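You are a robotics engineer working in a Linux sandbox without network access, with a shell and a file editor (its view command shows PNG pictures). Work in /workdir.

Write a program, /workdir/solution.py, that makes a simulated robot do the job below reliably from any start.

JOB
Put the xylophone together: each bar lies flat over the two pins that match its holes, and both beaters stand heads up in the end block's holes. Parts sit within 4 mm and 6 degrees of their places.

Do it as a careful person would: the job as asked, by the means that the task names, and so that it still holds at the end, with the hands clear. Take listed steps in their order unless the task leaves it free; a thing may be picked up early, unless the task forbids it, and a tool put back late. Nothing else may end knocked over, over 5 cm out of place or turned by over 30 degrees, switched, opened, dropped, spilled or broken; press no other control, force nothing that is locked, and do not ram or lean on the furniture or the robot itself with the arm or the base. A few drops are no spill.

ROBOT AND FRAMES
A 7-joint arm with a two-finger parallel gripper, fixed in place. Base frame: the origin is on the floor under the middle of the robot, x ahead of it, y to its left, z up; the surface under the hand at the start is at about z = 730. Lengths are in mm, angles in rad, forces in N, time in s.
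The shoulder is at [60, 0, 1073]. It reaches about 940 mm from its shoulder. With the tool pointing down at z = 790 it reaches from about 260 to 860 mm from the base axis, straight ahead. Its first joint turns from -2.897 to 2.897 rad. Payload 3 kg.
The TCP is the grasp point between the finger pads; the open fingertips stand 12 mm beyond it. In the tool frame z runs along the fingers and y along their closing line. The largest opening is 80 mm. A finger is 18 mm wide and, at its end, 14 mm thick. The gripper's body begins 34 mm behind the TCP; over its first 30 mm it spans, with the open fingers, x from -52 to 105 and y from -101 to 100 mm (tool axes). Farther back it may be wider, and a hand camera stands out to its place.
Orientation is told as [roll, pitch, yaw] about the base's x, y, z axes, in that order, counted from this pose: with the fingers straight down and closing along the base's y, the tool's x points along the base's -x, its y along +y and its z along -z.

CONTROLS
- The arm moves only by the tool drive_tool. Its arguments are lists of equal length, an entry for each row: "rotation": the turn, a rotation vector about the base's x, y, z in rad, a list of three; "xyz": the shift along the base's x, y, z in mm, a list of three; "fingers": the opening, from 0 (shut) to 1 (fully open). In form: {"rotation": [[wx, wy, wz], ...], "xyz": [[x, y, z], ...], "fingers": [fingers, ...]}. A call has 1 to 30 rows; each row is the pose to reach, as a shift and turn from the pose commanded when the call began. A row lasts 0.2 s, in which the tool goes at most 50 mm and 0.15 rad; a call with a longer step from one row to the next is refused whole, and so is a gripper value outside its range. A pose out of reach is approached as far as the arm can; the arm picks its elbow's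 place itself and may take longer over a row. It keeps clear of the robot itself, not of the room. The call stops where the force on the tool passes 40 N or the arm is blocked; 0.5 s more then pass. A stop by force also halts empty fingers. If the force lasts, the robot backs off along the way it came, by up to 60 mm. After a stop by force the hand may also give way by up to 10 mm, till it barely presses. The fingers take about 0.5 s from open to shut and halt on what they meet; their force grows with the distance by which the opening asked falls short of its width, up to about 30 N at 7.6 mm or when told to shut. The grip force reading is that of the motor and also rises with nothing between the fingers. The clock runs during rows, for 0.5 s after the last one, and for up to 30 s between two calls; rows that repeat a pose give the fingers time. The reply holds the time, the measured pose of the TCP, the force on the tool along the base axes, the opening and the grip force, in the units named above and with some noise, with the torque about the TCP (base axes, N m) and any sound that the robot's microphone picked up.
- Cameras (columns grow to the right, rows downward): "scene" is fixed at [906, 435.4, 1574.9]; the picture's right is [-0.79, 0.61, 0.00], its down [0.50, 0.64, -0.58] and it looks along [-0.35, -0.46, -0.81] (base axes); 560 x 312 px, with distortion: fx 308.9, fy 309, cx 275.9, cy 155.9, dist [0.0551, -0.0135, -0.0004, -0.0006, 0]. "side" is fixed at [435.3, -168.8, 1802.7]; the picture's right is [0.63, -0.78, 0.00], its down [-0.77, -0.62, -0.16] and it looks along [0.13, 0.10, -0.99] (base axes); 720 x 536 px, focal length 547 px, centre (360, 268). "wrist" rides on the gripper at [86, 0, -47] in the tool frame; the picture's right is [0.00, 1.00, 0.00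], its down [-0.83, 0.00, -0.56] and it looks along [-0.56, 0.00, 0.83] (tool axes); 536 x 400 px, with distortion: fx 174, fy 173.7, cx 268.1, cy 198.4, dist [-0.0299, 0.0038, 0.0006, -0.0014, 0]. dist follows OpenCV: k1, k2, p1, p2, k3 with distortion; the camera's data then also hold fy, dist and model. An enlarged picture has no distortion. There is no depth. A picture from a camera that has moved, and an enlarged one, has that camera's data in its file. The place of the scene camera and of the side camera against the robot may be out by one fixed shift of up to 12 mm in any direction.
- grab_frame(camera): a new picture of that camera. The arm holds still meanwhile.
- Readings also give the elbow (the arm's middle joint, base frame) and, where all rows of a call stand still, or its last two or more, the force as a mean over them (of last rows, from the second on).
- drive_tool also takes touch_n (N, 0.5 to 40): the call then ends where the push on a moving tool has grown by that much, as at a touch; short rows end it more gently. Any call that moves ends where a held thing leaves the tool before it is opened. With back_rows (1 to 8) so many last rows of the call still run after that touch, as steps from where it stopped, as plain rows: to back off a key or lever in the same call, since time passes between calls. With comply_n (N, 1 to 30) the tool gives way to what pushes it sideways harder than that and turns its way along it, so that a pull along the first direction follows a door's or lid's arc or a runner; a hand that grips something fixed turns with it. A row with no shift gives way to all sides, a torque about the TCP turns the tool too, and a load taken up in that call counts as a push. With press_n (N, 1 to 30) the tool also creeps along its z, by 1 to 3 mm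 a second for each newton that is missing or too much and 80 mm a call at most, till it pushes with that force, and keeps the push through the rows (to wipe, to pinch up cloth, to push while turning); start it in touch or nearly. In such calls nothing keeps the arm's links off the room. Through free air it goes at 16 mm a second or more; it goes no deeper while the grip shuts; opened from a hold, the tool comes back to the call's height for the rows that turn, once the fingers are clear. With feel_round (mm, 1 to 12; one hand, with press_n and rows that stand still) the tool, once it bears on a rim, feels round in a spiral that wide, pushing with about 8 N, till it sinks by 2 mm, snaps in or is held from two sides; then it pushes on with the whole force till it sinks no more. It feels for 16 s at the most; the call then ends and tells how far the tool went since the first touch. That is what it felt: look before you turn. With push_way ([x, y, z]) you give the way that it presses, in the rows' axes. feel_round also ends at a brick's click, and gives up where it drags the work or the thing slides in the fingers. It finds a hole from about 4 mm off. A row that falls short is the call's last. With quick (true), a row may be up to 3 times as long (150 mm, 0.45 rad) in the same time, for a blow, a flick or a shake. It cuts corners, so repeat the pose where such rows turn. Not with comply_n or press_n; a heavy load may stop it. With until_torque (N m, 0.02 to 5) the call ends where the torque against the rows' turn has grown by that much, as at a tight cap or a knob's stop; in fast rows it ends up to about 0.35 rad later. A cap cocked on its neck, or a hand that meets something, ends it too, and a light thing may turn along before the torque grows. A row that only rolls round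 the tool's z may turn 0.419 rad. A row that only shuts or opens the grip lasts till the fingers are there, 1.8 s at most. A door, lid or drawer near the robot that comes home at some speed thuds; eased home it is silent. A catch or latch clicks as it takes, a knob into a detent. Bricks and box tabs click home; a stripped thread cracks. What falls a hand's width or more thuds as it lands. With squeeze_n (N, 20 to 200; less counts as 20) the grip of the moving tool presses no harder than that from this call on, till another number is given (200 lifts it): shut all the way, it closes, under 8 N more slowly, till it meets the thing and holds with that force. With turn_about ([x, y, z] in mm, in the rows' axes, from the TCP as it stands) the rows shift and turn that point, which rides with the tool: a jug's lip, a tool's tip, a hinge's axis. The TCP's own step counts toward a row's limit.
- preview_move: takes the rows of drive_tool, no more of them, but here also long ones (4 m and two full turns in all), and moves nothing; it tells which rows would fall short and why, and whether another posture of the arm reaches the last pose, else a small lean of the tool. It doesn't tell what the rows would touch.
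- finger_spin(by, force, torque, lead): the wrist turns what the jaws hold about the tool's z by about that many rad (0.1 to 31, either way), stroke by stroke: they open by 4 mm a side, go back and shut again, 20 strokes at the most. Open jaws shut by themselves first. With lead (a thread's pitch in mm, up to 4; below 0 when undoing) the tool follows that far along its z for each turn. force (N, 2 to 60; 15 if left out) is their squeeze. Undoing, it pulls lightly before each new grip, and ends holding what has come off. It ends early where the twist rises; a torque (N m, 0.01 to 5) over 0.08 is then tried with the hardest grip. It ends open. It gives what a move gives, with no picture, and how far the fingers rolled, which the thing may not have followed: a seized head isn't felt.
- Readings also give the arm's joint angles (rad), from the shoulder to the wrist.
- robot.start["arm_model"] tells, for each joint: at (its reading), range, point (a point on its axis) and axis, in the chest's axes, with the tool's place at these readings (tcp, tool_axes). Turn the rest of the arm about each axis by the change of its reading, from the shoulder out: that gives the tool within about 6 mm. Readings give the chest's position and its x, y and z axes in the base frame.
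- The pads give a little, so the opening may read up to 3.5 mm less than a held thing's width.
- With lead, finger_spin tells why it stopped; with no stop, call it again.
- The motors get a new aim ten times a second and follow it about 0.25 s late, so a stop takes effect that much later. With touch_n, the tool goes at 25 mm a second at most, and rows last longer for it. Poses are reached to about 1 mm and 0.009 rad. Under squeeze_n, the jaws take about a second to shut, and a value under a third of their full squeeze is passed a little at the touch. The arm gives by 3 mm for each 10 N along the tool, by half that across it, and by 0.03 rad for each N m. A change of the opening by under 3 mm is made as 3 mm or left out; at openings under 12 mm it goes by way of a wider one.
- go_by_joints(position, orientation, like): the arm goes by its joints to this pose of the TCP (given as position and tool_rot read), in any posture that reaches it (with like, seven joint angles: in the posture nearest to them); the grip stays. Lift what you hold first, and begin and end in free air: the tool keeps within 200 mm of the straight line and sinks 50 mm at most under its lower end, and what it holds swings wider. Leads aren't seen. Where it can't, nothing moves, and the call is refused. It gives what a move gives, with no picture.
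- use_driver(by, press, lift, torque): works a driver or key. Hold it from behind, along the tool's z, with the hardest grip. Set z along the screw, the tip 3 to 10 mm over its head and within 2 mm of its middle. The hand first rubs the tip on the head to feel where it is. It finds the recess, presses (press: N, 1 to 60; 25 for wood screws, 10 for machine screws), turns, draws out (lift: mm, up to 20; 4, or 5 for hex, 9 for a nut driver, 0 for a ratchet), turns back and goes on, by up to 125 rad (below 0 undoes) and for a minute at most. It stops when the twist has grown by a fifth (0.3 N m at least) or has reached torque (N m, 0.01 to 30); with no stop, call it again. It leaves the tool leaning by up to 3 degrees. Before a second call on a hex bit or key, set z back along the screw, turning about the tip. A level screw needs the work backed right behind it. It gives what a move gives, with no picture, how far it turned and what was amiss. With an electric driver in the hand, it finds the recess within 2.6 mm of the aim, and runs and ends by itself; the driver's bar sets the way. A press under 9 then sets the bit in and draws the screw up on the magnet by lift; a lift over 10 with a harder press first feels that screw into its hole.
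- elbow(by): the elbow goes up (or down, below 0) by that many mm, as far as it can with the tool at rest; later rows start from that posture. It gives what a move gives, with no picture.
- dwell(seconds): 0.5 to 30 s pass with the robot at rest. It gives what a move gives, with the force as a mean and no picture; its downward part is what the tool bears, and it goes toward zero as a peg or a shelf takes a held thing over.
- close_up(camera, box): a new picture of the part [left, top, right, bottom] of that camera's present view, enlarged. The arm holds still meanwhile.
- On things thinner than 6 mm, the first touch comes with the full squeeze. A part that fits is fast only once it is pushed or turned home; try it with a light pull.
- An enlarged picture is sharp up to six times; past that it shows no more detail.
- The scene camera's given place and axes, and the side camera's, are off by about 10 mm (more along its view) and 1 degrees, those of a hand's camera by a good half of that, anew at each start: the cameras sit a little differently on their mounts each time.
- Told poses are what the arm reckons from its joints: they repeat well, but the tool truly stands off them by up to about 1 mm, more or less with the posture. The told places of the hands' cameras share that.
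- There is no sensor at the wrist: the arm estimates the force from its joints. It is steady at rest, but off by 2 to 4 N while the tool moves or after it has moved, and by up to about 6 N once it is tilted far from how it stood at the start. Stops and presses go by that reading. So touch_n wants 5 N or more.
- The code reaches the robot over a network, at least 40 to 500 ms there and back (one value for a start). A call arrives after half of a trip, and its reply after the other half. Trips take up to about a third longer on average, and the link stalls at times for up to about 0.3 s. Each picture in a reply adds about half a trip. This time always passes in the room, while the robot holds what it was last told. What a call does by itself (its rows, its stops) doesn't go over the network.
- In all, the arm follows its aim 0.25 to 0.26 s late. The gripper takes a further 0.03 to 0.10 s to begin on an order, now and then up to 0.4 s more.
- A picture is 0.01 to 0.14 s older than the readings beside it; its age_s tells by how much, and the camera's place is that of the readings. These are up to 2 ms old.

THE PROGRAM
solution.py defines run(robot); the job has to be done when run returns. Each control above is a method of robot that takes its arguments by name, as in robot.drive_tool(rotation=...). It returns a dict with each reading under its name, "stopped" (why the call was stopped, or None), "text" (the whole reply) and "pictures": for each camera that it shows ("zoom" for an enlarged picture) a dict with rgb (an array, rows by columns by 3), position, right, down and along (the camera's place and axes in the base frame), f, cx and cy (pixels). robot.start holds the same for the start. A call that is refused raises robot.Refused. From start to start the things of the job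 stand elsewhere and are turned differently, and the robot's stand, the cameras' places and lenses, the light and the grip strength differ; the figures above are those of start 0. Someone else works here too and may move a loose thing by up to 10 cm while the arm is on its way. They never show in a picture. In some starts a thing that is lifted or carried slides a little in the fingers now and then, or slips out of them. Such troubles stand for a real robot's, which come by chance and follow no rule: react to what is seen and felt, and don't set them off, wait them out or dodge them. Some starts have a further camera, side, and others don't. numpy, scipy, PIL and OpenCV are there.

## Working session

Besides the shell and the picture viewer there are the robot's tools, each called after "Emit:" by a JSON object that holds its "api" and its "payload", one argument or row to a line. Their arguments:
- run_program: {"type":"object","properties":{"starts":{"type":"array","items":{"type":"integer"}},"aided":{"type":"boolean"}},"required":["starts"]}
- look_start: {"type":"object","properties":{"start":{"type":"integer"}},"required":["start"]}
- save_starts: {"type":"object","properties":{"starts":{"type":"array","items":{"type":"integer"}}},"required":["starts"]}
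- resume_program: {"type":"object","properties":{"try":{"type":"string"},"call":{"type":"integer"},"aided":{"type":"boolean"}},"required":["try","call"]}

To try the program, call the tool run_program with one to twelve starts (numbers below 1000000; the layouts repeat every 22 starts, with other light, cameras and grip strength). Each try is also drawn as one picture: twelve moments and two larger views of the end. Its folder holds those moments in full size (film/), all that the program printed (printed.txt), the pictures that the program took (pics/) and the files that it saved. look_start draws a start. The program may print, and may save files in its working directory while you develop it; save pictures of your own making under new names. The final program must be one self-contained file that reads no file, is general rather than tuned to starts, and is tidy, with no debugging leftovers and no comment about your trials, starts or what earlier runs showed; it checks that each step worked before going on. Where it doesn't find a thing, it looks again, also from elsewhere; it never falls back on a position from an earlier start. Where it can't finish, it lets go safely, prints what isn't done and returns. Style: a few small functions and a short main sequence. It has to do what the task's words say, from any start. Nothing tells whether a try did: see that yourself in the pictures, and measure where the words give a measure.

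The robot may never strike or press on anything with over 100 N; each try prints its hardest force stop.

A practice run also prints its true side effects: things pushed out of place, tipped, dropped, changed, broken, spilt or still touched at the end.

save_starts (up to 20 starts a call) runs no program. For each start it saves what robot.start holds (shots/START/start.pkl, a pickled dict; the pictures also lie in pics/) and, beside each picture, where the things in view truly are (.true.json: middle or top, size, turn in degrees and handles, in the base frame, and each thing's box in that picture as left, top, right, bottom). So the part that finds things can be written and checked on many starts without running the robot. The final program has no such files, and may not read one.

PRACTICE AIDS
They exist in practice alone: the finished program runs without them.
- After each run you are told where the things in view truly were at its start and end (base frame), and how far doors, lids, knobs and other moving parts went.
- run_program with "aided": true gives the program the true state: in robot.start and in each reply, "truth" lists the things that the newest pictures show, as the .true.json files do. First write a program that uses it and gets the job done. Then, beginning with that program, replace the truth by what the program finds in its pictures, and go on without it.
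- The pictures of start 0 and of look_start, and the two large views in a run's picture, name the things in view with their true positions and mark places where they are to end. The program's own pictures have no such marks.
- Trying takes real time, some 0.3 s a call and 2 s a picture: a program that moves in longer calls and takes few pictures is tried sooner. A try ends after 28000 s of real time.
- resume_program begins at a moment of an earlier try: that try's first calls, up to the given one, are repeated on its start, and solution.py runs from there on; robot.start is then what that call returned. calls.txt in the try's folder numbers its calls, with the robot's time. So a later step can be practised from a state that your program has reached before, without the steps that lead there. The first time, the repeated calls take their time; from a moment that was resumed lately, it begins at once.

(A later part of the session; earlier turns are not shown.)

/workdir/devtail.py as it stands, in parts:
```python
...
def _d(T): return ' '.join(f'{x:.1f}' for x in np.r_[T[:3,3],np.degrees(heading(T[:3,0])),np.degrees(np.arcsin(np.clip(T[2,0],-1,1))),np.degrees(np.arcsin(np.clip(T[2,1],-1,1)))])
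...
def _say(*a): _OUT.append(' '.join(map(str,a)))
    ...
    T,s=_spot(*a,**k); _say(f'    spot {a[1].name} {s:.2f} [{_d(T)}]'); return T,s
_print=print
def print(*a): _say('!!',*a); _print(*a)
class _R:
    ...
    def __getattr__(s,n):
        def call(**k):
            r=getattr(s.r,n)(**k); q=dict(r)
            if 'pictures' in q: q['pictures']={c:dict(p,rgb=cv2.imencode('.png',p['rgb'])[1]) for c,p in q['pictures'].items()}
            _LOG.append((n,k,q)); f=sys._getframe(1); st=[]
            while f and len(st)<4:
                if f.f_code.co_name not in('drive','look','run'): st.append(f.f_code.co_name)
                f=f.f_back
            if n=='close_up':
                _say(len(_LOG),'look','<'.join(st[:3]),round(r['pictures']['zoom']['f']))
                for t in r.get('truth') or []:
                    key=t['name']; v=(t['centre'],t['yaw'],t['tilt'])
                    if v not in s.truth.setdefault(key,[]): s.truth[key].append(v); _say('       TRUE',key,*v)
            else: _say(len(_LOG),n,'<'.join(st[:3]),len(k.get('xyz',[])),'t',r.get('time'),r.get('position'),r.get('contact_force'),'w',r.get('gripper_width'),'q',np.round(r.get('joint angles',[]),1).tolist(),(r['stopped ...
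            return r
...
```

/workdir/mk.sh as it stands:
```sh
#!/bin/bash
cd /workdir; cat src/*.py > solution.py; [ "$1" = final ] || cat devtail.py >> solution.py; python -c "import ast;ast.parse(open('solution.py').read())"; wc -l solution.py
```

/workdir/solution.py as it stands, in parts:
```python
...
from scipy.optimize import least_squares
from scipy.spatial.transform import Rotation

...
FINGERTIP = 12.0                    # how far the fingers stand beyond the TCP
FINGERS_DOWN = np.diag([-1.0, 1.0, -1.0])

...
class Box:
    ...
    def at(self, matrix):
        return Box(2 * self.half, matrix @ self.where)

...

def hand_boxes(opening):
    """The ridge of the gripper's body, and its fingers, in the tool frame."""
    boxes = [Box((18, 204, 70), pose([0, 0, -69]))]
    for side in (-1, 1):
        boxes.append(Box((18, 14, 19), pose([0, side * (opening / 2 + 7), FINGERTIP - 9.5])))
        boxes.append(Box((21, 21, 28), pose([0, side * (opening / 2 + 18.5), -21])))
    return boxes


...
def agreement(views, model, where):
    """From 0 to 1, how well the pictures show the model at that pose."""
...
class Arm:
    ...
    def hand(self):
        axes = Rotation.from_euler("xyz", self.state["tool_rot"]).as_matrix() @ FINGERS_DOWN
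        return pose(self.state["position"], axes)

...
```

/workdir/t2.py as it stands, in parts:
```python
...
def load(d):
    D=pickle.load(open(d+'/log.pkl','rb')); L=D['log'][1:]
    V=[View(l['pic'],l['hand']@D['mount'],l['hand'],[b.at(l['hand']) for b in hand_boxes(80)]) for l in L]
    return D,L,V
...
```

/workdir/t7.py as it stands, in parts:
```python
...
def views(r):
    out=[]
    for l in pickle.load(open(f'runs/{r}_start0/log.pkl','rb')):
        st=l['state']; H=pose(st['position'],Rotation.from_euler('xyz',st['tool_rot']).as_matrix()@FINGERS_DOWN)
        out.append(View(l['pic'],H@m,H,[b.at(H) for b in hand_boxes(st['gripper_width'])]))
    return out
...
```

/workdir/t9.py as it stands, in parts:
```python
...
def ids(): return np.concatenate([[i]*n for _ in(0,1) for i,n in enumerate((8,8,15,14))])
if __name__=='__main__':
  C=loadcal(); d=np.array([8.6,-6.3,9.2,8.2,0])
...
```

Emit:
{"api": "run_program", "payload": {
  "starts": [0],
  "aided": true
}}

```text
start 0: the program ran to its end; ended at 13 s after 5 calls; force stops 0; side effects: none; picture: runs/009_start0/film.png
truly, at the start (base frame, mm): red xylophone bar middle [597.0, 215.0, 755.0], turned -90.0 degrees; orange xylophone bar middle [662.0, -375.0, 755.0], turned -90.0 degrees; yellow xylophone bar middle [727.0, 215.0, 755.0], turned -90.0 degrees; green xylophone bar middle [532.0, -375.0, 755.0], turned -90.0 degrees; teal xylophone bar middle [727.0, -375.0, 755.0], turned -90.0 degrees; blue xylophone bar middle [532.0, 215.0, 755.0], turned -90.0 degrees; purple xylophone bar middle [597.0, -375.0, 755.0], turned -90.0 degrees; pink xylophone bar middle [662.0, 215.0, 755.0], turned -90.0 degrees; xylophone beater middle [793.0, 205.0, 762.0], turned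 0.0 degrees; xylophone beater middle [793.0, -365.0, 762.0], turned 180.0 degrees; xylophone frame middle [677.0, -80.0, 774.0], turned -90.0 degrees; plywood board middle [657.0, -80.0, 746.0], turned -90.0 degrees
truly, at the end (base frame, mm): red xylophone bar middle [597.0, 215.0, 755.0], turned -90.0 degrees; orange xylophone bar middle [662.0, -375.0, 755.0], turned -90.0 degrees; yellow xylophone bar middle [727.0, 215.0, 755.0], turned -90.0 degrees; green xylophone bar middle [532.0, -375.0, 755.0], turned -90.0 degrees; teal xylophone bar middle [727.0, -375.0, 755.0], turned -90.0 degrees; blue xylophone bar middle [532.0, 215.0, 755.0], turned -90.0 degrees; purple xylophone bar middle [597.0, -375.0, 755.0], turned -90.0 degrees; pink xylophone bar middle [662.0, 215.0, 755.0], turned -90.0 degrees; xylophone beater middle [793.0, 205.0, 762.0], turned 0.0 degrees; xylophone beater middle [793.0, -365.0, 762.0], turned 180.0 degrees; xylophone frame middle [677.0, -80.0, 774.0], turned -90.0 degrees; plywood board middle [657.0, -80.0, 746.0], turned -90.0 degrees; red t-shirt middle [969.0, -367.0, 761.0], its own corners (two of the hem, then the upper outer ends) [[946.0, -396.0, 731.0], [954.0, -332.0, 731.0], [945.0, -280.0, 731.0], [1007.0, -406.0, 731.0]], the middle of its top edge [981.0, -345.0, 788.0], 20% lying open
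Traceback (most recent call last):
  File "solution.py", line 1036, in run
    try: _run(_R(robot))
         ~~~~^^^^^^^^^^^
  File "solution.py", line 992, in run
    bench.calibrate()
    ~~~~~~~~~~~~~~~^^
  File "solution.py", line 690, in calibrate
    view = self.look_at(frame)
  File "solution.py", line 660, in look_at
    return self.arm.look(points)
           ~~~~~~~~~~~~~^^^^^^^^
  File "solution.py", line 602, in look
    picture = self.robot.close_up(camera="wrist", box=box)["pictures"]["zoom"]
              ~~~~~~~~~~~~~~~~~~~^^^^^^^^^^^^^^^^^^^^^^^^^
  File "solution.py", line 1030, in call
    key=t['name']; v=(t['centre'],t['yaw'],t['tilt'])
                                  ~^^^^^^^
KeyError: 'yaw'
```

```bash
cd /workdir; sed -i "s/t\['centre'\],t\['yaw'\],t\['tilt'\]/t.get('centre'),t.get('yaw'),t.get('tilt')/" devtail.py; ./mk.sh; cat runs/009_start0/trace.txt | cut -c1-200; wc -l src/*
```

```text
1040 solution.py
   69 src/a_head.py
  189 src/b_models.py
  215 src/c_vision.py
  139 src/d_arm.py
  384 src/e_job.py
  996 totalcat: runs/009_start0/trace.txt: No such file or directory
```

Emit:
{"api": "run_program", "payload": {
  "starts": [0],
  "aided": true
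}}

```text
start 0: the program ran to its end; ended at 270 s after 122 calls; force stops 0; side effects: none; picture: runs/010_start0/film.png
truly, at the start (base frame, mm): red xylophone bar middle [597.0, 215.0, 755.0], turned -90.0 degrees; orange xylophone bar middle [662.0, -375.0, 755.0], turned -90.0 degrees; yellow xylophone bar middle [727.0, 215.0, 755.0], turned -90.0 degrees; green xylophone bar middle [532.0, -375.0, 755.0], turned -90.0 degrees; teal xylophone bar middle [727.0, -375.0, 755.0], turned -90.0 degrees; blue xylophone bar middle [532.0, 215.0, 755.0], turned -90.0 degrees; purple xylophone bar middle [597.0, -375.0, 755.0], turned -90.0 degrees; pink xylophone bar middle [662.0, 215.0, 755.0], turned -90.0 degrees; xylophone beater middle [793.0, 205.0, 762.0], turned 0.0 degrees; xylophone beater middle [793.0, -365.0, 762.0], turned 180.0 degrees; xylophone frame middle [677.0, -80.0, 774.0], turned -90.0 degrees; plywood board middle [657.0, -80.0, 746.0], turned -90.0 degrees
truly, at the end (base frame, mm): red xylophone bar middle [597.0, 215.0, 755.0], turned -90.0 degrees; orange xylophone bar middle [678.0, 20.0, 788.0], turned 0.0 degrees; yellow xylophone bar middle [727.0, 215.0, 755.0], turned -90.0 degrees; green xylophone bar middle [677.0, -54.0, 788.0], turned 0.0 degrees; teal xylophone bar middle [727.0, -375.0, 755.0], turned -90.0 degrees; blue xylophone bar middle [676.0, -127.0, 788.0], turned 180.0 degrees; purple xylophone bar middle [597.0, -375.0, 755.0], turned -90.0 degrees; pink xylophone bar middle [677.0, -201.0, 788.0], turned -180.0 degrees; xylophone beater middle [793.0, 205.0, 762.0], turned 0.0 degrees; xylophone beater middle [793.0, -365.0, 762.0], turned 180.0 degrees
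blue bar: it does not sit right
purple bar: there is no room to take it
purple bar: there is no room to take it
purple bar: there is no room to take it
purple bar: there is no room to take it
teal bar: there is no room to take it
Traceback (most recent call last):
  File "solution.py", line 977, in fit_part
    pick_up(bench, part)
    ~~~~~~~^^^^^^^^^^^^^
  File "solution.py", line 852, in pick_up
    grasp, arm.opening = plan_grasp(bench, part)
                         ~~~~~~~~~~^^^^^^^^^^^^^
  File "solution.py", line 844, in plan_grasp
    raise Trouble("there is no room to take it")
<run_path>.Trouble: there is no room to take it

During handling of the above exception, another exception occurred:

Traceback (most recent call last):
  File "solution.py", line 1036, in run
    try: _run(_R(robot))
         ~~~~^^^^^^^^^^^
  File "solution.py", line 995, in run
    fit_part(bench, part)
    ~~~~~~~~^^^^^^^^^^^^^
  File "solution.py", line 986, in fit_part
    recover(bench)
    ~~~~~~~^^^^^^^
  File "solution.py", line 969, in recover
    arm.grip(max(arm.width + 8, 20))
    ~~~~~~~~^^^^^^^^^^^^^^^^^^^^^^^^
  File "solution.py", line 577, in grip
    self.drive([self.aim] * 3)
    ~~~~~~~~~~^^^^^^^^^^^^^^^^
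  File "solution.py", line 547, in drive
    self.state = self.robot.drive_tool(**self.rows(rows), **options)
                 ~~~~~~~~~~~~~~~~~~~~~^^^^^^^^^^^^^^^^^^^^^^^^^^^^^^
  File "solution.py", line 1021, in call
    r=getattr(s.r,n)(**k); q=dict(r)
Refused: 1.04125 is not a number from 0 to 1
```

```bash
cd /workdir; cat runs/010_start0/trace.txt | cut -c1-190 | head -190
```

```text
cat: runs/010_start0/trace.txt: No such file or directory
```

```bash
cd /workdir; ls runs/010_start0 runs/009_start0; grep -n "replay" solution.py
```

```text
runs/009_start0:
calls.txt
film
film.png
pics
printed.txt
solution.py

runs/010_start0:
calls.txt
film
film.png
pics
printed.txt
solution.py
1039:        if not getattr(robot,'replay',0):
```

```bash
cd /workdir; sed -i "s/if not getattr(robot,'replay',0):/if 'Replay' not in type(robot).__name__:/" devtail.py; sed -i 's/arm.grip(max(arm.width + 8, 20))/arm.grip(np.clip(arm.width + 8, 20, 80))/' src/e_job.py; ./mk.sh
cat > rp.py <<'EOF'
"""replay a logged run with the code that ran (or src with 'new'); stops at call N and leaves the frames in F"""
import sys,pickle,cv2,numpy as np
class Stop(BaseException): pass
class Refused(Exception): pass
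def unpack(r):
    r=dict(r)
    if 'pictures' in r: r['pictures']={c:dict(p,rgb=cv2.imdecode(p['rgb'],1)) for c,p in r['pictures'].items()}
    return r
class Replay:
    Refused=Refused
    def __init__(s,d,stop): s.start,s.log=pickle.load(open(d+'/log.pkl','rb')); s.i=0; s.stop=stop
    def __getattr__(s,n):
        def call(**k):
            if s.i>=min(s.stop,len(s.log)) or s.log[s.i][0]!=n:
                f=sys._getframe(); s.frames={}
                while f: s.frames.setdefault(f.f_code.co_name,dict(f.f_locals)); f=f.f_back
                raise Stop
            s.i+=1; return unpack(s.log[s.i-1][2])
        return call
def replay(d,stop=10**9,new=False):
    g={'__name__':'sol'}; exec(open('/workdir/solution.py' if new else d+'/solution.py').read(),g); r=Replay(d,stop)
    try: g['run'](r)
    except Stop: pass
    return g,r
def getview(d,n,mount,g):
    """view of call number n (1-based)"""
    start,log=pickle.load(open(d+'/log.pkl','rb'))
    st=[start]+[l[2] for l in log[:n] if 'position' in l[2]]; st=st[-1]
    H=g['pose'](st['position'],g['Rotation'].from_euler('xyz',st['tool_rot']).as_matrix()@g['FINGERS_DOWN'])
    return g['View'](unpack(log[n-1][2])['pictures']['zoom'],H@mount,H,[b.at(H) for b in g['hand_boxes'](st['gripper_width'])])
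EOF
python - <<'EOF'
p='/workdir/devtail.py'; s=open(p).read()
s=s.replace("_print=print\n","""_solve=solve_mount
def solve_mount(*a):
    m,F=_solve(*a); _say('    MOUNT',np.round(m[:3,3],2).tolist(),Rotation.from_matrix(m[:3,:3]).as_rotvec().round(5).tolist()); _say('    FRAME',_d(F),[round(agreement([v],a[1],F),2) for v in a[0]]); return m,F
_print=print
""")
open(p,'w').write(s)
EOF
./mk.sh
```

```text
1040 solution.py
1043 solution.py
```

Emit:
{"api": "run_program", "payload": {
  "starts": [0],
  "aided": true
}}

```text
start 0: the program ran to its end; ended at 715 s after 288 calls; force stops 0; side effects: xylo beater1 is still touched; picture: runs/011_start0/film.png
truly, at the start (base frame, mm): red xylophone bar middle [597.0, 215.0, 755.0], turned -90.0 degrees; orange xylophone bar middle [662.0, -375.0, 755.0], turned -90.0 degrees; yellow xylophone bar middle [727.0, 215.0, 755.0], turned -90.0 degrees; green xylophone bar middle [532.0, -375.0, 755.0], turned -90.0 degrees; teal xylophone bar middle [727.0, -375.0, 755.0], turned -90.0 degrees; blue xylophone bar middle [532.0, 215.0, 755.0], turned -90.0 degrees; purple xylophone bar middle [597.0, -375.0, 755.0], turned -90.0 degrees; pink xylophone bar middle [662.0, 215.0, 755.0], turned -90.0 degrees; xylophone beater middle [793.0, 205.0, 762.0], turned 0.0 degrees; xylophone beater middle [793.0, -365.0, 762.0], turned 180.0 degrees; xylophone frame middle [677.0, -80.0, 774.0], turned -90.0 degrees; plywood board middle [657.0, -80.0, 746.0], turned -90.0 degrees
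truly, at the end (base frame, mm): red xylophone bar middle [677.0, 57.0, 788.0], turned -180.0 degrees; orange xylophone bar middle [677.0, 19.0, 788.0], turned 0.0 degrees; yellow xylophone bar middle [727.0, 215.0, 755.0], turned -90.0 degrees; green xylophone bar middle [677.0, -54.0, 788.0], turned 0.0 degrees; teal xylophone bar middle [727.0, -375.0, 755.0], turned -90.0 degrees; blue xylophone bar middle [677.0, -127.0, 788.0], turned 180.0 degrees; purple xylophone bar middle [677.0, -164.0, 788.0], turned 1.0 degrees; pink xylophone bar middle [677.0, -201.0, 788.0], turned 180.0 degrees; xylophone beater middle [703.0, -235.0, 830.0], turned -101.0 degrees; xylophone beater middle [654.0, -87.0, 1002.0], turned 90.0 degrees; xylophone frame middle [677.0, -80.0, 774.0], turned -90.0 degrees; plywood board middle [657.0, -80.0, 746.0], turned -90.0 degrees
truly, parts that move: top right linen drawer slides from 0 (shut) to 304 (open) mm: 0 at the start, 0 to 0 on the way, 0 at the end
teal bar: there is no room to take it
teal bar: there is no room to take it
teal bar: there is no room to take it
teal bar: there is no room to take it
yellow bar: there is no room to take it
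yellow bar: there is no room to take it
yellow bar: there is no room to take it
yellow bar: there is no room to take it
beater: it does not line up
beater: it does not line up
beater: it does not line up
beater: it does not line up
```

```bash
cd /workdir; cat runs/011_start0/trace.txt | cut -c1-170 | head -150
```

```text
1 look look_from_room<find_frame<<module> 547
       TRUE red xylophone bar [597.0, 215.0, 755.0] -90.0 0
       TRUE orange xylophone bar [662.0, -375.0, 755.0] -90.0 0
       TRUE yellow xylophone bar [727.0, 215.0, 755.0] -90.0 0
       TRUE green xylophone bar [532.0, -375.0, 755.0] -90.0 0
       TRUE teal xylophone bar [727.0, -375.0, 755.0] -90.0 0
       TRUE blue xylophone bar [532.0, 215.0, 755.0] -90.0 0
       TRUE purple xylophone bar [597.0, -375.0, 755.0] -90.0 0
       TRUE pink xylophone bar [662.0, 215.0, 755.0] -90.0 0
       TRUE xylophone beater [793.0, 205.0, 762.0] 0.0 90
       TRUE xylophone beater [793.0, -365.0, 762.0] 180.0 90
       TRUE xylophone frame [677.0, -80.0, 774.0] -90.0 0
       TRUE plywood board [657.0, -80.0, 746.0] -90.0 0
2 drive_tool move<travel<overview 8 t 5.7 [649.9, -71.6, 1010.4] [0.0, 0.1, -0.7] w 80.1 q [0.2, 0.2, -0.3, 2.0, 0.1, 1.0, -0.1]  
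3 look overview<find_frame<<module> 161
    spot frame 0.84 [682.6 -87.4 736.9 0.0 0.6 -0.2]
4 drive_tool move<travel<calibrate 18 t 12.6 [683.8, -126.8, 880.4] [0.2, 0.8, 0.8] w 80.1 q [-0.2, 0.5, -0.0, 1.9, 0.0, 0.8, -1.8]  
5 look look_at<calibrate<<module> 198
       TRUE red t-shirt [969.0, -367.0, 761.0] None None
    spot frame 0.75 [684.1 -76.4 738.3 -0.0 0.0 0.8]
6 drive_tool move<travel<calibrate 21 t 19.3 [706.5, -226.5, 883.6] [-0.2, -0.2, 1.2] w 80.1 q [-0.3, 0.8, -0.1, 1.4, 0.6, 1.3, -0.7]  
7 look look_at<calibrate<<module> 254
    spot frame 0.62 [678.5 -83.0 740.1 -0.2 -3.0 0.1]
8 drive_tool move<travel<calibrate 8 t 23.3 [720.5, -168.0, 861.3] [0.3, -0.6, -1.0] w 80.1 q [0.0, 0.7, -0.3, 1.7, 0.3, 0.8, -0.4]  
9 look look_at<calibrate<<module> 188
    spot frame 0.88 [681.1 -86.0 736.4 0.1 0.9 -0.2]
10 drive_tool move<travel<calibrate 7 t 27.0 [636.5, -88.6, 910.8] [-1.3, 0.2, 0.3] w 80.1 q [-0.0, 0.3, -0.1, 2.4, 0.6, 0.1, -0.7]  
11 look look_at<calibrate<<module> 181
    spot frame 0.90 [684.5 -86.5 738.5 -0.0 1.0 -0.2]
12 drive_tool move<travel<calibrate 10 t 31.2 [746.2, -88.8, 883.3] [-0.3, 0.9, 1.0] w 80.1 q [0.1, 0.9, -0.3, 1.1, 0.2, 1.5, -0.2]  
13 look look_at<calibrate<<module> 207
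    spot frame 0.92 [679.5 -86.2 735.8 0.1 1.0 -0.2]
14 drive_tool move<travel<calibrate 6 t 34.6 [719.5, -8.5, 861.7] [0.1, -1.2, 0.5] w 80.1 q [0.3, 0.6, -0.3, 1.8, 0.2, 0.8, -0.2]  
15 look look_at<calibrate<<module> 184
    spot frame 0.86 [681.4 -86.1 736.4 0.0 1.1 -0.2]
16 drive_tool move<travel<calibrate 8 t 38.6 [706.6, 50.1, 884.9] [-0.7, -1.0, -1.2] w 80.1 q [0.7, 0.7, -0.6, 1.8, -0.2, 0.9, 0.3]  
17 look look_at<calibrate<<module> 251
    spot frame 0.76 [682.5 -87.9 740.8 0.5 1.0 -0.1]
18 drive_tool move<travel<calibrate 21 t 45.3 [681.9, -47.9, 880.3] [0.2, -0.3, 0.6] w 80.1 q [0.5, 0.6, -0.6, 1.9, 0.5, 0.8, 1.2]  
19 look look_at<calibrate<<module> 201
    spot frame 0.79 [671.9 -83.5 738.2 0.1 0.1 -1.0]
    MOUNT [85.75, 6.8, -54.25] [-0.45589, -0.45237, 1.52239]
    FRAME 677.9 -80.0 742.5 -0.0 0.0 0.0 [0.76, 0.87, 0.9, 0.9, 0.86, 0.73, 0.77]
20 drive_tool move<travel<overview 17 t 51.7 [646.8, 203.3, 979.7] [0.1, -1.4, 1.4] w 80.1 q [0.7, 0.3, -0.4, 1.9, 0.2, 0.9, 0.2]  
21 look overview<survey<<module> 161
    spot pink bar 0.62 [662.2 214.7 757.2 92.2 5.3 -3.0]
    spot purple bar 0.03 [535.3 214.5 773.4 89.7 2.5 -10.9]
    spot blue bar 0.95 [531.9 215.1 755.7 89.9 0.7 1.8]
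    spot teal bar 0.03 [530.1 215.4 739.4 90.0 -0.5 -5.1]
    spot green bar 0.00 [712.9 209.1 787.1 91.1 2.0 41.4]
    spot yellow bar 0.62 [750.4 247.4 725.5 93.7 6.2 22.9]
    spot orange bar 0.56 [682.1 293.4 885.6 0.6 -1.1 62.2]
    spot red bar 0.89 [597.3 214.7 756.4 90.0 0.1 2.0]
    spot beater 0.79 [792.7 206.7 764.0 86.0 -4.7 -0.1]
    spot beater 0.79 [792.7 206.7 764.0 86.0 -4.7 -0.1]
22 drive_tool move<travel<overview 20 t 67.0 [646.7, -376.6, 979.1] [1.1, -1.2, 0.6] w 80.1 q [-0.1, 0.6, -0.6, 1.5, 0.4, 1.1, -0.8]  
23 look overview<survey<<module> 161
       TRUE folded blue t-shirt [936.0, -612.0, 761.0] -90.0 0
       TRUE folded yellow t-shirt [938.0, -617.0, 740.0] -91.0 0
    spot purple bar 0.37 [599.2 -375.0 753.8 89.4 -4.7 -0.7]
    spot teal bar 0.77 [733.1 -374.5 754.9 90.2 0.1 32.6]
    spot green bar 0.98 [532.0 -374.5 754.2 90.1 1.3 3.5]
    spot orange bar 0.95 [663.4 -374.0 756.4 89.2 -1.7 -3.0]
    spot beater 0.60 [793.5 -366.1 764.0 -83.9 -6.4 0.3]
24 drive_tool move<travel<overview 12 t 75.0 [646.7, -86.5, 979.5] [0.8, 0.1, 0.4] w 80.1 q [0.4, 0.3, -0.6, 2.0, 0.2, 0.9, -0.3]  
25 look overview<survey<<module> 161
    spot purple bar 0.00 [734.4 -53.3 718.8 94.5 13.8 -27.0]
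26 drive_tool move<travel<overview 12 t 80.2 [754.3, -381.3, 977.1] [-0.6, -0.2, -0.2] w 80.1 q [-0.3, 0.9, -0.4, 1.0, 0.4, 1.2, -1.1]  
27 look overview<survey<<module> 161
    spot purple bar 0.77 [597.1 -374.3 754.7 90.5 -1.1 -3.6]
28 drive_tool move<travel<pick_up 21 t 87.5 [662.0, 214.2, 831.3] [-0.8, -1.5, 1.1] w 43.1 q [0.4, 0.6, -0.1, 1.9, 0.2, 0.6, -1.4]  
29 look look_at<confirm<pick_up 360
    confirm pink bar 0.83 [662.8 215.9 756.4 90.0 -0.2 1.2] moved [1.0 -0.6 -0.9 -1.9 -5.6 4.0] 
30 drive_tool move<pick_up<fit_part 3 t 89.0 [662.4, 215.6, 790.3] [-1.2, -0.5, -0.5] w 43.1 q [0.5, 0.7, -0.1, 1.8, 0.1, 0.6, -1.3]  
31 drive_tool feel_to<pick_up<fit_part 8 t 91.3 [663.1, 215.6, 765.6] [0.7, 0.5, 0.0] w 43.1 q [0.5, 0.7, -0.1, 1.8, 0.1, 0.6, -1.3]  
32 drive_tool grip<pick_up<fit_part 3 t 92.7 [663.3, 215.3, 765.9] [0.0, -1.0, 1.0] w 24.1 q [0.5, 0.7, -0.1, 1.8, 0.1, 0.6, -1.3]  
33 drive_tool move<pick_up<fit_part 6 t 94.5 [662.7, 216.3, 815.3] [0.1, -1.0, -0.9] w 24.1 q [0.5, 0.6, -0.1, 1.8, 0.1, 0.7, -1.3]  
34 drive_tool move<travel<line_up 17 t 98.6 [677.5, -201.8, 834.3] [0.4, 0.3, -1.6] w 24.1 q [0.2, 0.7, -0.5, 1.8, 0.5, 0.7, -0.6]  
35 look line_up<seat_bar<fit_part 161
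       TRUE pink xylophone bar [676.0, -202.0, 824.0] 180.0 1
    see_in_hand pink bar 0.91 [677.6 -202.0 825.4 -0.3 -0.0 -0.0] moved [0.1 -0.0 0.5 -0.0 0.1 0.0] hand -0.1 -0.1 8.9 -180.0 0.1 -1.2
    see_frame frame 0.89 [678.3 -80.2 742.5 -0.0 0.0 0.0] moved [0.4 -0.2 0.0 -0.0 0.0 0.0] 
36 drive_tool move<seat_bar<fit_part 3 t 100.1 [677.8, -201.7, 825.6] [0.5, -0.4, 1.7] w 24.1 q [0.2, 0.7, -0.5, 1.8, 0.5, 0.7, -0.6]  
37 drive_tool feel_to<seat_bar<fit_part 15 t 103.8 [678.5, -200.9, 799.4] [-0.1, 0.3, 1.8] w 24.1 q [0.1, 0.8, -0.5, 1.8, 0.5, 0.7, -0.6]  
38 drive_tool grip<seat_bar<fit_part 3 t 105.2 [677.9, -201.7, 798.3] [0.7, 0.4, 0.9] w 32.2 q [0.1, 0.8, -0.5, 1.8, 0.5, 0.7, -0.6]  
39 drive_tool move<seat_bar<fit_part 6 t 107.1 [677.7, -201.3, 868.2] [0.9, -0.5, 0.2] w 32.2 q [0.2, 0.6, -0.6, 1.8, 0.4, 0.8, -0.6]  
40 look fit_part<<module><_run_code 161
       TRUE pink xylophone bar [677.0, -201.0, 788.0] 180.0 0
    see_frame frame 0.82 [678.4 -80.0 742.5 0.0 0.0 0.0] moved [0.1 0.2 0.0 0.1 0.0 0.0] 
    sits_right pink bar 0.92 [678.4 -201.2 790.5 -0.1 -0.5 -0.5] moved [-0.1 0.2 1.4 -0.2 -0.5 -0.5] 
41 drive_tool move<travel<pick_up 17 t 111.6 [531.9, 215.2, 829.0] [-0.3, -1.2, 1.1] w 43.1 q [0.6, 0.4, -0.2, 2.3, 0.1, 0.5, -1.2]  
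42 look look_at<confirm<pick_up 336
    confirm blue bar 0.92 [532.6 215.5 756.6 90.0 -0.7 1.4] moved [0.5 -0.7 0.9 0.0 -1.5 -0.4] 
43 drive_tool move<pick_up<fit_part 3 t 113.2 [532.5, 215.5, 790.1] [0.4, -1.8, 0.8] w 43.1 q [0.6, 0.5, -0.1, 2.3, 0.2, 0.4, -1.3]  
44 drive_tool feel_to<pick_up<fit_part 8 t 115.5 [532.9, 216.0, 766.0] [0.5, 0.1, 0.2] w 43.1 q [0.6, 0.5, -0.1, 2.3, 0.2, 0.3, -1.3]  
45 drive_tool grip<pick_up<fit_part 3 t 116.9 [533.0, 215.5, 765.8] [0.8, -0.2, 0.1] w 24.1 q [0.6, 0.5, -0.1, 2.3, 0.2, 0.3, -1.3]  
46 drive_tool move<pick_up<fit_part 6 t 118.7 [532.5, 215.0, 815.6] [0.4, -1.9, -0.3] w 24.1 q [0.6, 0.4, -0.1, 2.3, 0.1, 0.4, -1.2]  
47 drive_tool move<travel<line_up 17 t 122.8 [678.7, -127.1, 834.5] [0.1, -2.0, -0.9] w 24.1 q [0.3, 0.7, -0.5, 1.9, 0.4, 0.7, -0.5]  
48 look line_up<seat_bar<fit_part 161
       TRUE blue xylophone bar [677.0, -127.0, 824.0] -180.0 1
    see_in_hand blue bar 0.92 [678.7 -127.5 825.2 0.3 0.8 0.1] moved [-0.1 -0.2 0.1 0.1 0.8 -0.0] hand 0.1 -0.2 9.3 180.0 -0.1 -1.4
    see_frame frame 0.82 [678.5 -79.9 742.5 -0.1 0.0 0.0] moved [0.1 0.1 0.0 -0.1 0.0 0.0] 
49 drive_tool move<seat_bar<fit_part 3 t 124.2 [678.5, -126.9, 826.0] [0.7, 0.9, 0.7] w 24.1 q [0.3, 0.7, -0.5, 1.9, 0.5, 0.7, -0.5]  
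50 drive_tool feel_to<seat_bar<fit_part 15 t 127.9 [678.8, -126.8, 799.4] [-1.1, 0.5, 2.2] w 24.1 q [0.3, 0.7, -0.5, 1.9, 0.5, 0.7, -0.5]  
51 drive_tool grip<seat_bar<fit_part 3 t 129.1 [678.8, -126.7, 798.4] [0.8, -0.6, 0.7] w 32.2 q [0.3, 0.7, -0.5, 1.9, 0.5, 0.7, -0.5]  
52 drive_tool move<seat_bar<fit_part 6 t 130.9 [677.8, -127.1, 868.1] [-0.2, -0.9, 0.0] w 32.2 q [0.3, 0.6, -0.6, 1.9, 0.4, 0.8, -0.5]  
53 look fit_part<<module><_run_code 161
       TRUE blue xylophone bar [677.0, -127.0, 788.0] 180.0 0
    see_frame frame 0.85 [678.3 -79.3 742.5 -0.1 0.0 0.0] moved [-0.2 0.5 0.0 -0.1 0.0 0.0] 
    sits_right blue bar 0.87 [680.2 -126.9 787.0 -0.1 0.3 1.3] moved [2.0 -0.1 -2.0 -0.0 0.3 1.3] 
54 drive_tool move<travel<pick_up 17 t 135.5 [531.8, -374.0, 829.0] [-0.3, -1.6, -1.2] w 43.1 q [0.1, 0.7, -0.8, 2.0, 0.8, 0.8, 0.4]  
55 look look_at<confirm<pick_up 307
    confirm green bar 0.94 [533.3 -375.7 756.4 90.2 0.2 -0.5] moved [-1.1 -1.2 2.3 0.0 -1.1 -4.0] 
56 drive_tool move<pick_up<fit_part 3 t 137.0 [532.5, -375.9, 790.0] [0.8, 0.5, 0.1] w 43.1 q [0.1, 0.8, -0.8, 1.9, 0.8, 0.7, 0.4]  
57 drive_tool feel_to<pick_up<fit_part 8 t 139.2 [533.4, -376.0, 765.6] [-1.3, -1.8, -0.2] w 43.1 q [0.0, 0.9, -0.7, 1.9, 0.9, 0.7, 0.3]  
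58 drive_tool grip<pick_up<fit_part 3 t 140.7 [533.4, -375.9, 765.6] [-1.1, -1.8, -0.2] w 24.1 q [0.0, 0.9, -0.7, 1.9, 0.9, 0.7, 0.3]  
59 drive_tool move<pick_up<fit_part 6 t 142.5 [533.1, -375.5, 815.6] [-0.2, -0.4, 0.1] w 24.1 q [0.1, 0.8, -0.8, 2.0, 0.8, 0.8, 0.4]  
60 drive_tool move<travel<line_up 17 t 146.7 [678.5, -52.6, 834.5] [-0.7, 0.0, 1.1] w 24.1 q [0.4, 0.6, -0.5, 1.9, 0.4, 0.7, -0.4]  
61 look line_up<seat_bar<fit_part 161
       TRUE green xylophone bar [677.0, -53.0, 824.0] -1.0 1
    see_in_hand green bar 0.88 [678.5 -52.8 825.8 -0.4 0.5 0.1] moved [-0.0 -0.1 0.7 -0.1 0.5 0.0] hand 0.0 -0.1 8.7 -179.9 -0.2 -0.5
    see_frame frame 0.77 [678.2 -79.7 742.5 0.0 0.0 0.0] moved [-0.1 -0.3 0.0 0.1 0.0 0.0] 
62 drive_tool move<seat_bar<fit_part 3 t 148.2 [678.9, -53.2, 826.2] [-0.4, 0.3, -1.0] w 24.1 q [0.4, 0.6, -0.5, 1.9, 0.4, 0.7, -0.4]  
63 drive_tool feel_to<seat_bar<fit_part 15 t 152.0 [678.1, -53.4, 798.8] [-1.5, -0.9, 0.6] w 24.1 q [0.4, 0.7, -0.5, 1.9, 0.5, 0.6, -0.4] stopped in row 15: the force on 
64 drive_tool grip<seat_bar<fit_part 3 t 153.2 [678.1, -53.4, 798.8] [-1.3, -0.9, 0.5] w 32.2 q [0.4, 0.7, -0.5, 1.9, 0.5, 0.6, -0.4]  
65 drive_tool move<seat_bar<fit_part 6 t 155.0 [678.0, -53.2, 867.3] [-0.4, -0.7, 0.1] w 32.2 q [0.4, 0.6, -0.5, 1.9, 0.4, 0.8, -0.3]  
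66 look fit_part<<module><_run_code 161
       TRUE green xylophone bar [677.0, -54.0, 788.0] 0.0 0
    see_frame frame 0.83 [678.1 -79.8 742.5 -0.1 0.0 0.0] moved [-0.1 -0.1 0.0 -0.1 0.0 0.0] 
    sits_right green bar 0.91 [678.8 -53.8 788.4 0.1 0.6 -0.6] moved [0.8 -0.6 -0.7 0.1 0.6 -0.6] 
67 drive_tool move<travel<pick_up 17 t 159.6 [663.3, -373.5, 830.9] [-0.5, 0.0, 0.2] w 43.1 q [0.0, 1.0, -0.7, 1.5, 0.7, 1.0, 0.6]  
68 look look_at<confirm<pick_up 274
    confirm orange bar 0.87 [663.1 -375.3 757.9 90.2 -0.6 -5.9] moved [-1.4 0.2 1.4 1.0 1.2 -3.0] 
69 drive_tool move<pick_up<fit_part 3 t 161.1 [659.9, -375.5, 791.3] [-0.8, -1.1, -0.7] w 43.1 q [-0.0, 1.0, -0.7, 1.6, 0.9, 0.8, 0.5]  
70 drive_tool feel_to<pick_up<fit_part 8 t 163.3 [662.5, -375.3, 766.7] [-0.9, 0.8, 0.2] w 43.1 q [-0.0, 1.0, -0.6, 1.5, 0.9, 0.8, 0.5]  
71 drive_tool grip<pick_up<fit_part 3 t 164.7 [662.6, -375.3, 766.9] [-0.6, 0.7, 0.3] w 24.6 q [-0.0, 1.0, -0.6, 1.5, 0.9, 0.8, 0.5]  
72 drive_tool move<pick_up<fit_part 6 t 166.5 [662.0, -375.3, 817.2] [-0.7, -0.7, 1.0] w 24.6 q [-0.0, 0.9, -0.7, 1.6, 0.8, 0.8, 0.5]  
73 drive_tool move<travel<line_up 18 t 170.8 [678.5, 21.1, 834.4] [-0.1, -0.4, -0.8] w 24.6 q [0.5, 0.6, -0.5, 1.9, 0.4, 0.7, -0.2]  
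74 look line_up<seat_bar<fit_part 161
       TRUE orange xylophone bar [677.0, 21.0, 823.0] 0.0 6
    see_in_hand orange bar 0.93 [678.0 21.2 825.4 -0.2 -0.7 -0.3] moved [-0.5 0.1 0.4 -0.0 -0.8 -0.0] hand 0.5 0.1 9.0 -180.0 0.8 0.0
    see_frame frame 0.89 [678.3 -80.1 742.5 -0.0 0.0 0.0] moved [0.2 -0.3 0.0 0.0 0.0 0.0] 
75 drive_tool move<seat_bar<fit_part 3 t 172.2 [679.2, 20.8, 826.4] [-1.1, -1.6, -0.7] w 24.4 q [0.5, 0.6, -0.5, 1.9, 0.5, 0.7, -0.3]  
76 drive_tool feel_to<seat_bar<fit_part 15 t 175.9 [678.6, 20.5, 800.5] [-1.9, 0.5, 4.5] w 24.4 q [0.5, 0.7, -0.4, 1.9, 0.5, 0.6, -0.3]  
77 drive_tool grip<seat_bar<fit_part 3 t 177.7 [678.5, 20.5, 800.5] [-0.4, 0.2, 0.7] w 32.5 q [0.5, 0.7, -0.4, 1.9, 0.5, 0.6, -0.3]  
78 drive_tool move<seat_bar<fit_part 6 t 179.5 [678.5, 20.2, 866.7] [-1.2, -2.0, -1.3] w 32.5 q [0.5, 0.5, -0.5, 2.0, 0.4, 0.7, -0.2]  
79 look fit_part<<module><_run_code 161
       TRUE orange xylophone bar [677.0, 20.0, 788.0] 0.0 0
    see_frame frame 0.86 [678.3 -80.1 742.5 0.0 0.0 0.0] moved [0.0 -0.1 0.0 0.0 0.0 0.0] 
    sits_right orange bar 0.76 [677.9 20.0 791.3 -0.0 0.1 -1.8] moved [-0.4 -0.5 2.2 -0.0 0.1 -1.8] 
```

```bash
cd /workdir; grep -n "beater" runs/011_start0/trace.txt | sed -n 8,12p | cut -c1-100; awk '/confirm beater/{f=1} f' runs/011_start0/trace.txt | cut -c1-185 | head -75
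```

```text
225:       TRUE xylophone beater [793.0, 205.0, 812.0] 2.0 90
226:    see_in_hand beater 0.90 [793.2 206.7 814.5 90.7 -0.2 -0.1] moved [0.5 -0.1 3.1 0.1 -3.0 0.0]
229:131 look line_up<stand_beater<fit_part 161
230:       TRUE xylophone beater [706.0, -236.0, 868.0] -102.0 0
231:    see_in_hand beater 0.90 [705.6 -236.5 870.0 -8.6 89.8 -0.2] moved [0.1 -0.1 -0.2 0.0 0.1 -0.
    confirm beater 0.83 [793.3 206.4 767.8 90.5 -3.2 0.2] moved [-0.6 -0.6 3.7 4.5 1.5 -0.1] 
124 drive_tool move<pick_up<fit_part 3 t 256.3 [793.5, 214.0, 792.5] [0.2, -1.7, 1.8] w 17.1 q [0.7, 1.2, -0.7, 1.1, 0.6, 1.1, 1.6]  
125 drive_tool feel_to<pick_up<fit_part 8 t 258.5 [792.7, 212.8, 768.1] [-1.0, -1.0, 1.3] w 17.1 q [0.7, 1.2, -0.6, 1.1, 0.6, 1.1, 1.6]  
126 drive_tool grip<pick_up<fit_part 3 t 260.0 [792.6, 212.7, 768.2] [-0.6, -1.8, -0.1] w 6.7 q [0.7, 1.2, -0.6, 1.1, 0.7, 1.0, 1.6]  
127 drive_tool move<pick_up<fit_part 6 t 261.8 [793.3, 212.8, 818.2] [-0.2, -2.0, -2.0] w 6.7 q [0.7, 1.2, -0.7, 1.1, 0.7, 1.1, 1.6]  
128 look stand_beater<fit_part<<module> 161
       TRUE xylophone beater [793.0, 205.0, 812.0] 2.0 90
    see_in_hand beater 0.90 [793.2 206.7 814.5 90.7 -0.2 -0.1] moved [0.5 -0.1 3.1 0.1 -3.0 0.0] hand -5.9 -0.1 4.1 0.1 -3.0 0.0
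129 drive_tool move<travel<line_up 21 t 267.0 [704.4, -239.5, 904.8] [0.9, -0.7, -1.5] w 6.7 q [-0.4, 1.0, -0.4, 1.4, 1.6, 1.9, 0.8]  
130 drive_tool move<travel<line_up 2 t 268.0 [704.3, -239.9, 876.0] [-2.1, -1.7, -0.7] w 6.7 q [-0.4, 1.1, -0.3, 1.3, 1.6, 1.9, 0.7]  
131 look line_up<stand_beater<fit_part 161
       TRUE xylophone beater [706.0, -236.0, 868.0] -102.0 0
    see_in_hand beater 0.90 [705.6 -236.5 870.0 -8.6 89.8 -0.2] moved [0.1 -0.1 -0.2 0.0 0.1 -0.0] hand -5.8 -0.3 3.9 0.1 -2.9 0.0
    see_frame frame 0.65 [677.4 -80.0 742.5 0.0 0.0 0.0] moved [-0.5 -0.2 0.0 0.1 0.0 0.0] 
132 drive_tool move<travel<overview 21 t 273.1 [674.3, -141.7, 940.9] [-1.1, -2.0, 0.4] w 6.7 q [0.3, 0.5, -0.7, 1.9, 1.0, 1.1, -0.2]  
133 drive_tool move<travel<overview 13 t 276.4 [658.5, -86.9, 976.0] [0.5, -1.6, 1.1] w 6.7 q [0.6, 0.4, -0.8, 2.0, 0.3, 0.9, -0.4]  
134 look overview<find_frame_again<line_up 161
       TRUE xylophone beater [664.0, -87.0, 970.0] 78.0 87
    see_frame frame 0.91 [677.8 -80.3 742.5 -0.1 0.0 0.0] moved [-0.1 -0.5 0.0 0.0 0.0 0.0] 
135 drive_tool move<travel<line_up 21 t 281.5 [687.6, -186.5, 911.6] [-0.9, -0.6, -0.5] w 6.7 q [-0.0, 0.7, -0.6, 1.7, 1.4, 1.5, 0.1]  
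136 drive_tool move<travel<line_up 13 t 284.7 [704.9, -240.5, 875.5] [1.4, -1.1, -0.2] w 6.7 q [-0.4, 1.1, -0.3, 1.3, 1.6, 1.9, 0.7]  
137 look line_up<stand_beater<fit_part 161
       TRUE xylophone beater [706.0, -237.0, 868.0] -102.0 0
    see_in_hand beater 0.87 [706.2 -237.2 869.5 135.7 89.8 0.2] moved [-0.0 -0.0 -0.0 0.0 0.0 -0.0] hand -5.8 -0.3 3.9 0.1 -2.8 0.0
    see_frame frame 0.73 [676.9 -80.5 742.5 0.1 0.0 0.0] moved [-0.9 -0.2 0.0 0.2 0.0 0.0] 
138 drive_tool move<stand_beater<fit_part 3 t 286.2 [703.6, -240.8, 869.7] [-0.4, -0.9, -1.1] w 6.7 q [-0.4, 1.1, -0.4, 1.3, 1.6, 1.9, 0.7]  
139 drive_tool feel_to<stand_beater<fit_part 21 t 291.1 [703.6, -240.9, 839.4] [-0.9, -0.7, -1.4] w 6.7 q [-0.4, 1.2, -0.4, 1.3, 1.6, 1.9, 0.7]  
140 drive_tool feel_to<stand_beater<fit_part 5 t 292.4 [704.1, -240.8, 837.7] [-0.7, -1.7, -0.1] w 6.7 q [-0.4, 1.2, -0.4, 1.3, 1.6, 1.9, 0.7] stopped in row 4: the force on the tool ch
141 drive_tool grip<stand_beater<fit_part 3 t 293.9 [704.1, -240.7, 837.7] [-0.4, -1.8, -1.0] w 23.5 q [-0.4, 1.2, -0.4, 1.3, 1.6, 1.9, 0.7]  
142 drive_tool move<stand_beater<fit_part 6 t 295.7 [682.9, -286.1, 839.8] [-0.1, -1.4, 0.0] w 23.5 q [-0.5, 1.2, -0.4, 1.2, 1.6, 1.9, 0.8]  
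143 look fit_part<<module><_run_code 161
       TRUE xylophone beater [703.0, -235.0, 830.0] -101.0 2
    see_frame frame 0.62 [677.4 -80.6 742.5 -0.2 0.0 0.0] moved [0.5 -0.1 0.0 -0.3 0.0 0.0] 
    sits_right beater 0.86 [702.0 -237.2 832.1 114.3 87.2 2.1] moved [1.2 -2.9 -1.1 -2.1 1.8 0.0] 
144 drive_tool move<travel<pick_up 21 t 300.9 [732.0, -324.2, 895.5] [-1.0, -1.2, -0.2] w 16.5 q [-0.3, 1.0, -0.6, 1.2, 1.4, 1.6, -0.8]  
145 drive_tool move<travel<pick_up 21 t 305.7 [785.7, -366.6, 895.7] [-1.6, 0.1, 0.7] w 16.5 q [-0.2, 1.1, -0.7, 1.0, 1.1, 1.2, -2.3]  
146 drive_tool move<travel<pick_up 6 t 307.5 [793.7, -372.8, 829.6] [-0.7, -1.3, -1.3] w 16.5 q [-0.2, 1.3, -0.7, 0.9, 1.1, 1.1, -2.6]  
147 look look_at<confirm<pick_up 253
    confirm beater 0.90 [794.0 -364.3 764.1 -90.0 0.2 0.0] moved [-1.7 0.7 -0.1 -6.1 6.6 0.4] 
148 drive_tool move<pick_up<fit_part 4 t 309.2 [789.6, -370.6, 788.1] [-0.5, -0.6, 0.7] w 16.5 q [-0.1, 1.4, -0.8, 0.9, 1.0, 1.0, -2.4]  
149 drive_tool feel_to<pick_up<fit_part 7 t 311.2 [793.8, -370.5, 764.7] [-0.9, 0.5, 0.2] w 16.5 q [-0.2, 1.4, -0.8, 0.7, 1.0, 1.0, -2.4]  
150 drive_tool grip<pick_up<fit_part 3 t 312.7 [793.7, -370.5, 764.8] [-1.0, 0.5, -0.1] w 6.7 q [-0.2, 1.4, -0.8, 0.7, 1.0, 1.0, -2.4]  
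151 drive_tool move<pick_up<fit_part 6 t 314.6 [793.4, -371.0, 814.9] [-0.2, -1.3, 0.6] w 6.7 q [-0.1, 1.3, -0.8, 0.8, 1.0, 1.1, -2.4]  
152 look stand_beater<fit_part<<module> 161
       TRUE xylophone beater [793.0, -365.0, 812.0] -178.0 90
    see_in_hand beater 0.89 [793.5 -364.2 814.2 -89.6 0.4 -11.2] moved [-0.4 0.1 -0.1 -0.4 -0.1 -0.0] hand -6.8 0.0 0.7 -0.4 -0.1 -0.0
153 drive_tool move<travel<line_up 21 t 319.8 [737.7, -318.1, 934.4] [-1.5, -2.6, 0.4] w 6.7 q [-0.0, 0.9, -0.8, 1.4, 1.4, 1.3, -1.3]  
154 drive_tool move<travel<line_up 21 t 324.6 [671.1, -258.7, 935.3] [-0.2, -0.9, -1.4] w 6.7 q [-0.2, 0.7, -0.6, 1.8, 1.7, 1.7, 0.1]  
155 drive_tool move<travel<line_up 10 t 327.3 [648.2, -238.4, 876.6] [0.9, 0.3, -1.6] w 6.7 q [-0.3, 0.9, -0.4, 1.8, 1.8, 1.8, 0.6]  
156 look line_up<stand_beater<fit_part 161
       TRUE xylophone beater [648.0, -237.0, 868.0] 26.0 0
    see_in_hand beater 0.97 [648.3 -237.9 870.1 -38.4 89.7 -0.3] moved [0.2 -0.2 -0.2 0.3 -0.1 0.0] hand -6.5 -0.2 0.4 -0.1 -0.2 0.0
    see_frame frame 0.61 [677.5 -80.4 742.5 -0.1 0.0 0.0] moved [0.6 0.1 0.0 -0.2 0.0 0.0] 
157 drive_tool move<travel<overview 21 t 332.4 [653.5, -155.5, 975.3] [-0.6, -1.6, -1.0] w 6.7 q [0.2, 0.3, -0.7, 2.0, 1.2, 1.0, -0.1]  
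158 drive_tool move<travel<overview 17 t 336.4 [657.0, -87.7, 976.0] [-1.4, -1.7, 0.6] w 6.7 q [0.5, 0.4, -0.7, 2.0, 0.3, 0.9, -0.3]  
159 look overview<find_frame_again<line_up 161
       TRUE xylophone beater [664.0, -88.0, 973.0] 90.0 90
    see_frame frame 0.93 [677.7 -80.2 742.5 -0.1 0.0 0.0] moved [0.9 0.2 0.0 -0.2 0.0 0.0] 
160 drive_tool move<travel<line_up 21 t 341.5 [652.8, -178.2, 979.0] [-0.5, -0.1, -1.1] w 6.7 q [0.1, 0.4, -0.7, 2.0, 1.4, 1.2, 0.0]  
161 drive_tool move<travel<line_up 17 t 345.5 [649.5, -237.6, 876.1] [-1.2, -1.2, -1.7] w 6.7 q [-0.3, 0.9, -0.5, 1.8, 1.8, 1.8, 0.6]  
162 look line_up<stand_beater<fit_part 161
       TRUE xylophone beater [650.0, -237.0, 867.0] 25.0 0
    see_in_hand beater 0.95 [649.6 -237.2 869.5 -6.9 89.9 -0.1] moved [-0.0 -0.0 -0.0 0.1 0.0 -0.0] hand -6.6 -0.2 0.4 -0.0 -0.2 0.0
    see_frame frame 0.56 [677.7 -80.3 742.5 -0.1 0.0 0.0] moved [0.0 -0.1 0.0 -0.0 0.0 0.0] 
163 drive_tool move<travel<overview 21 t 350.6 [654.2, -155.2, 980.3] [-0.9, -1.9, -0.3] w 6.7 q [0.2, 0.3, -0.7, 2.0, 1.2, 1.0, -0.1]  
164 drive_tool move<travel<overview 17 t 354.6 [658.5, -87.5, 975.7] [-0.1, -0.7, 0.7] w 6.7 q [0.6, 0.4, -0.7, 2.0, 0.3, 0.9, -0.3]  
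165 look overview<find_frame_again<line_up 161
       TRUE xylophone beater [665.0, -88.0, 973.0] 90.0 90
    see_frame frame 0.97 [678.1 -79.9 742.5 -0.0 0.0 0.0] moved [0.4 0.3 0.0 0.0 0.0 0.0] 
166 drive_tool move<travel<line_up 21 t 359.7 [653.8, -178.1, 980.1] [0.6, -0.6, -0.5] w 6.7 q [0.1, 0.4, -0.7, 2.0, 1.4, 1.2, 0.0]  
167 drive_tool move<travel<line_up 17 t 363.7 [650.1, -237.3, 876.2] [0.0, -1.3, -1.3] w 6.7 q [-0.3, 0.9, -0.5, 1.8, 1.8, 1.8, 0.6]  
168 look line_up<stand_beater<fit_part 161
       TRUE xylophone beater [650.0, -236.0, 868.0] 26.0 0
    see_in_hand beater 0.92 [650.2 -236.9 869.6 -109.4 89.8 -0.1] moved [0.0 -0.0 -0.0 0.1 -0.0 0.0] hand -6.6 -0.2 0.4 0.1 -0.2 0.0
    see_frame frame 0.55 [678.3 -80.7 742.5 -0.3 0.0 0.0] moved [0.2 -0.7 0.0 -0.2 0.0 0.0] 
```

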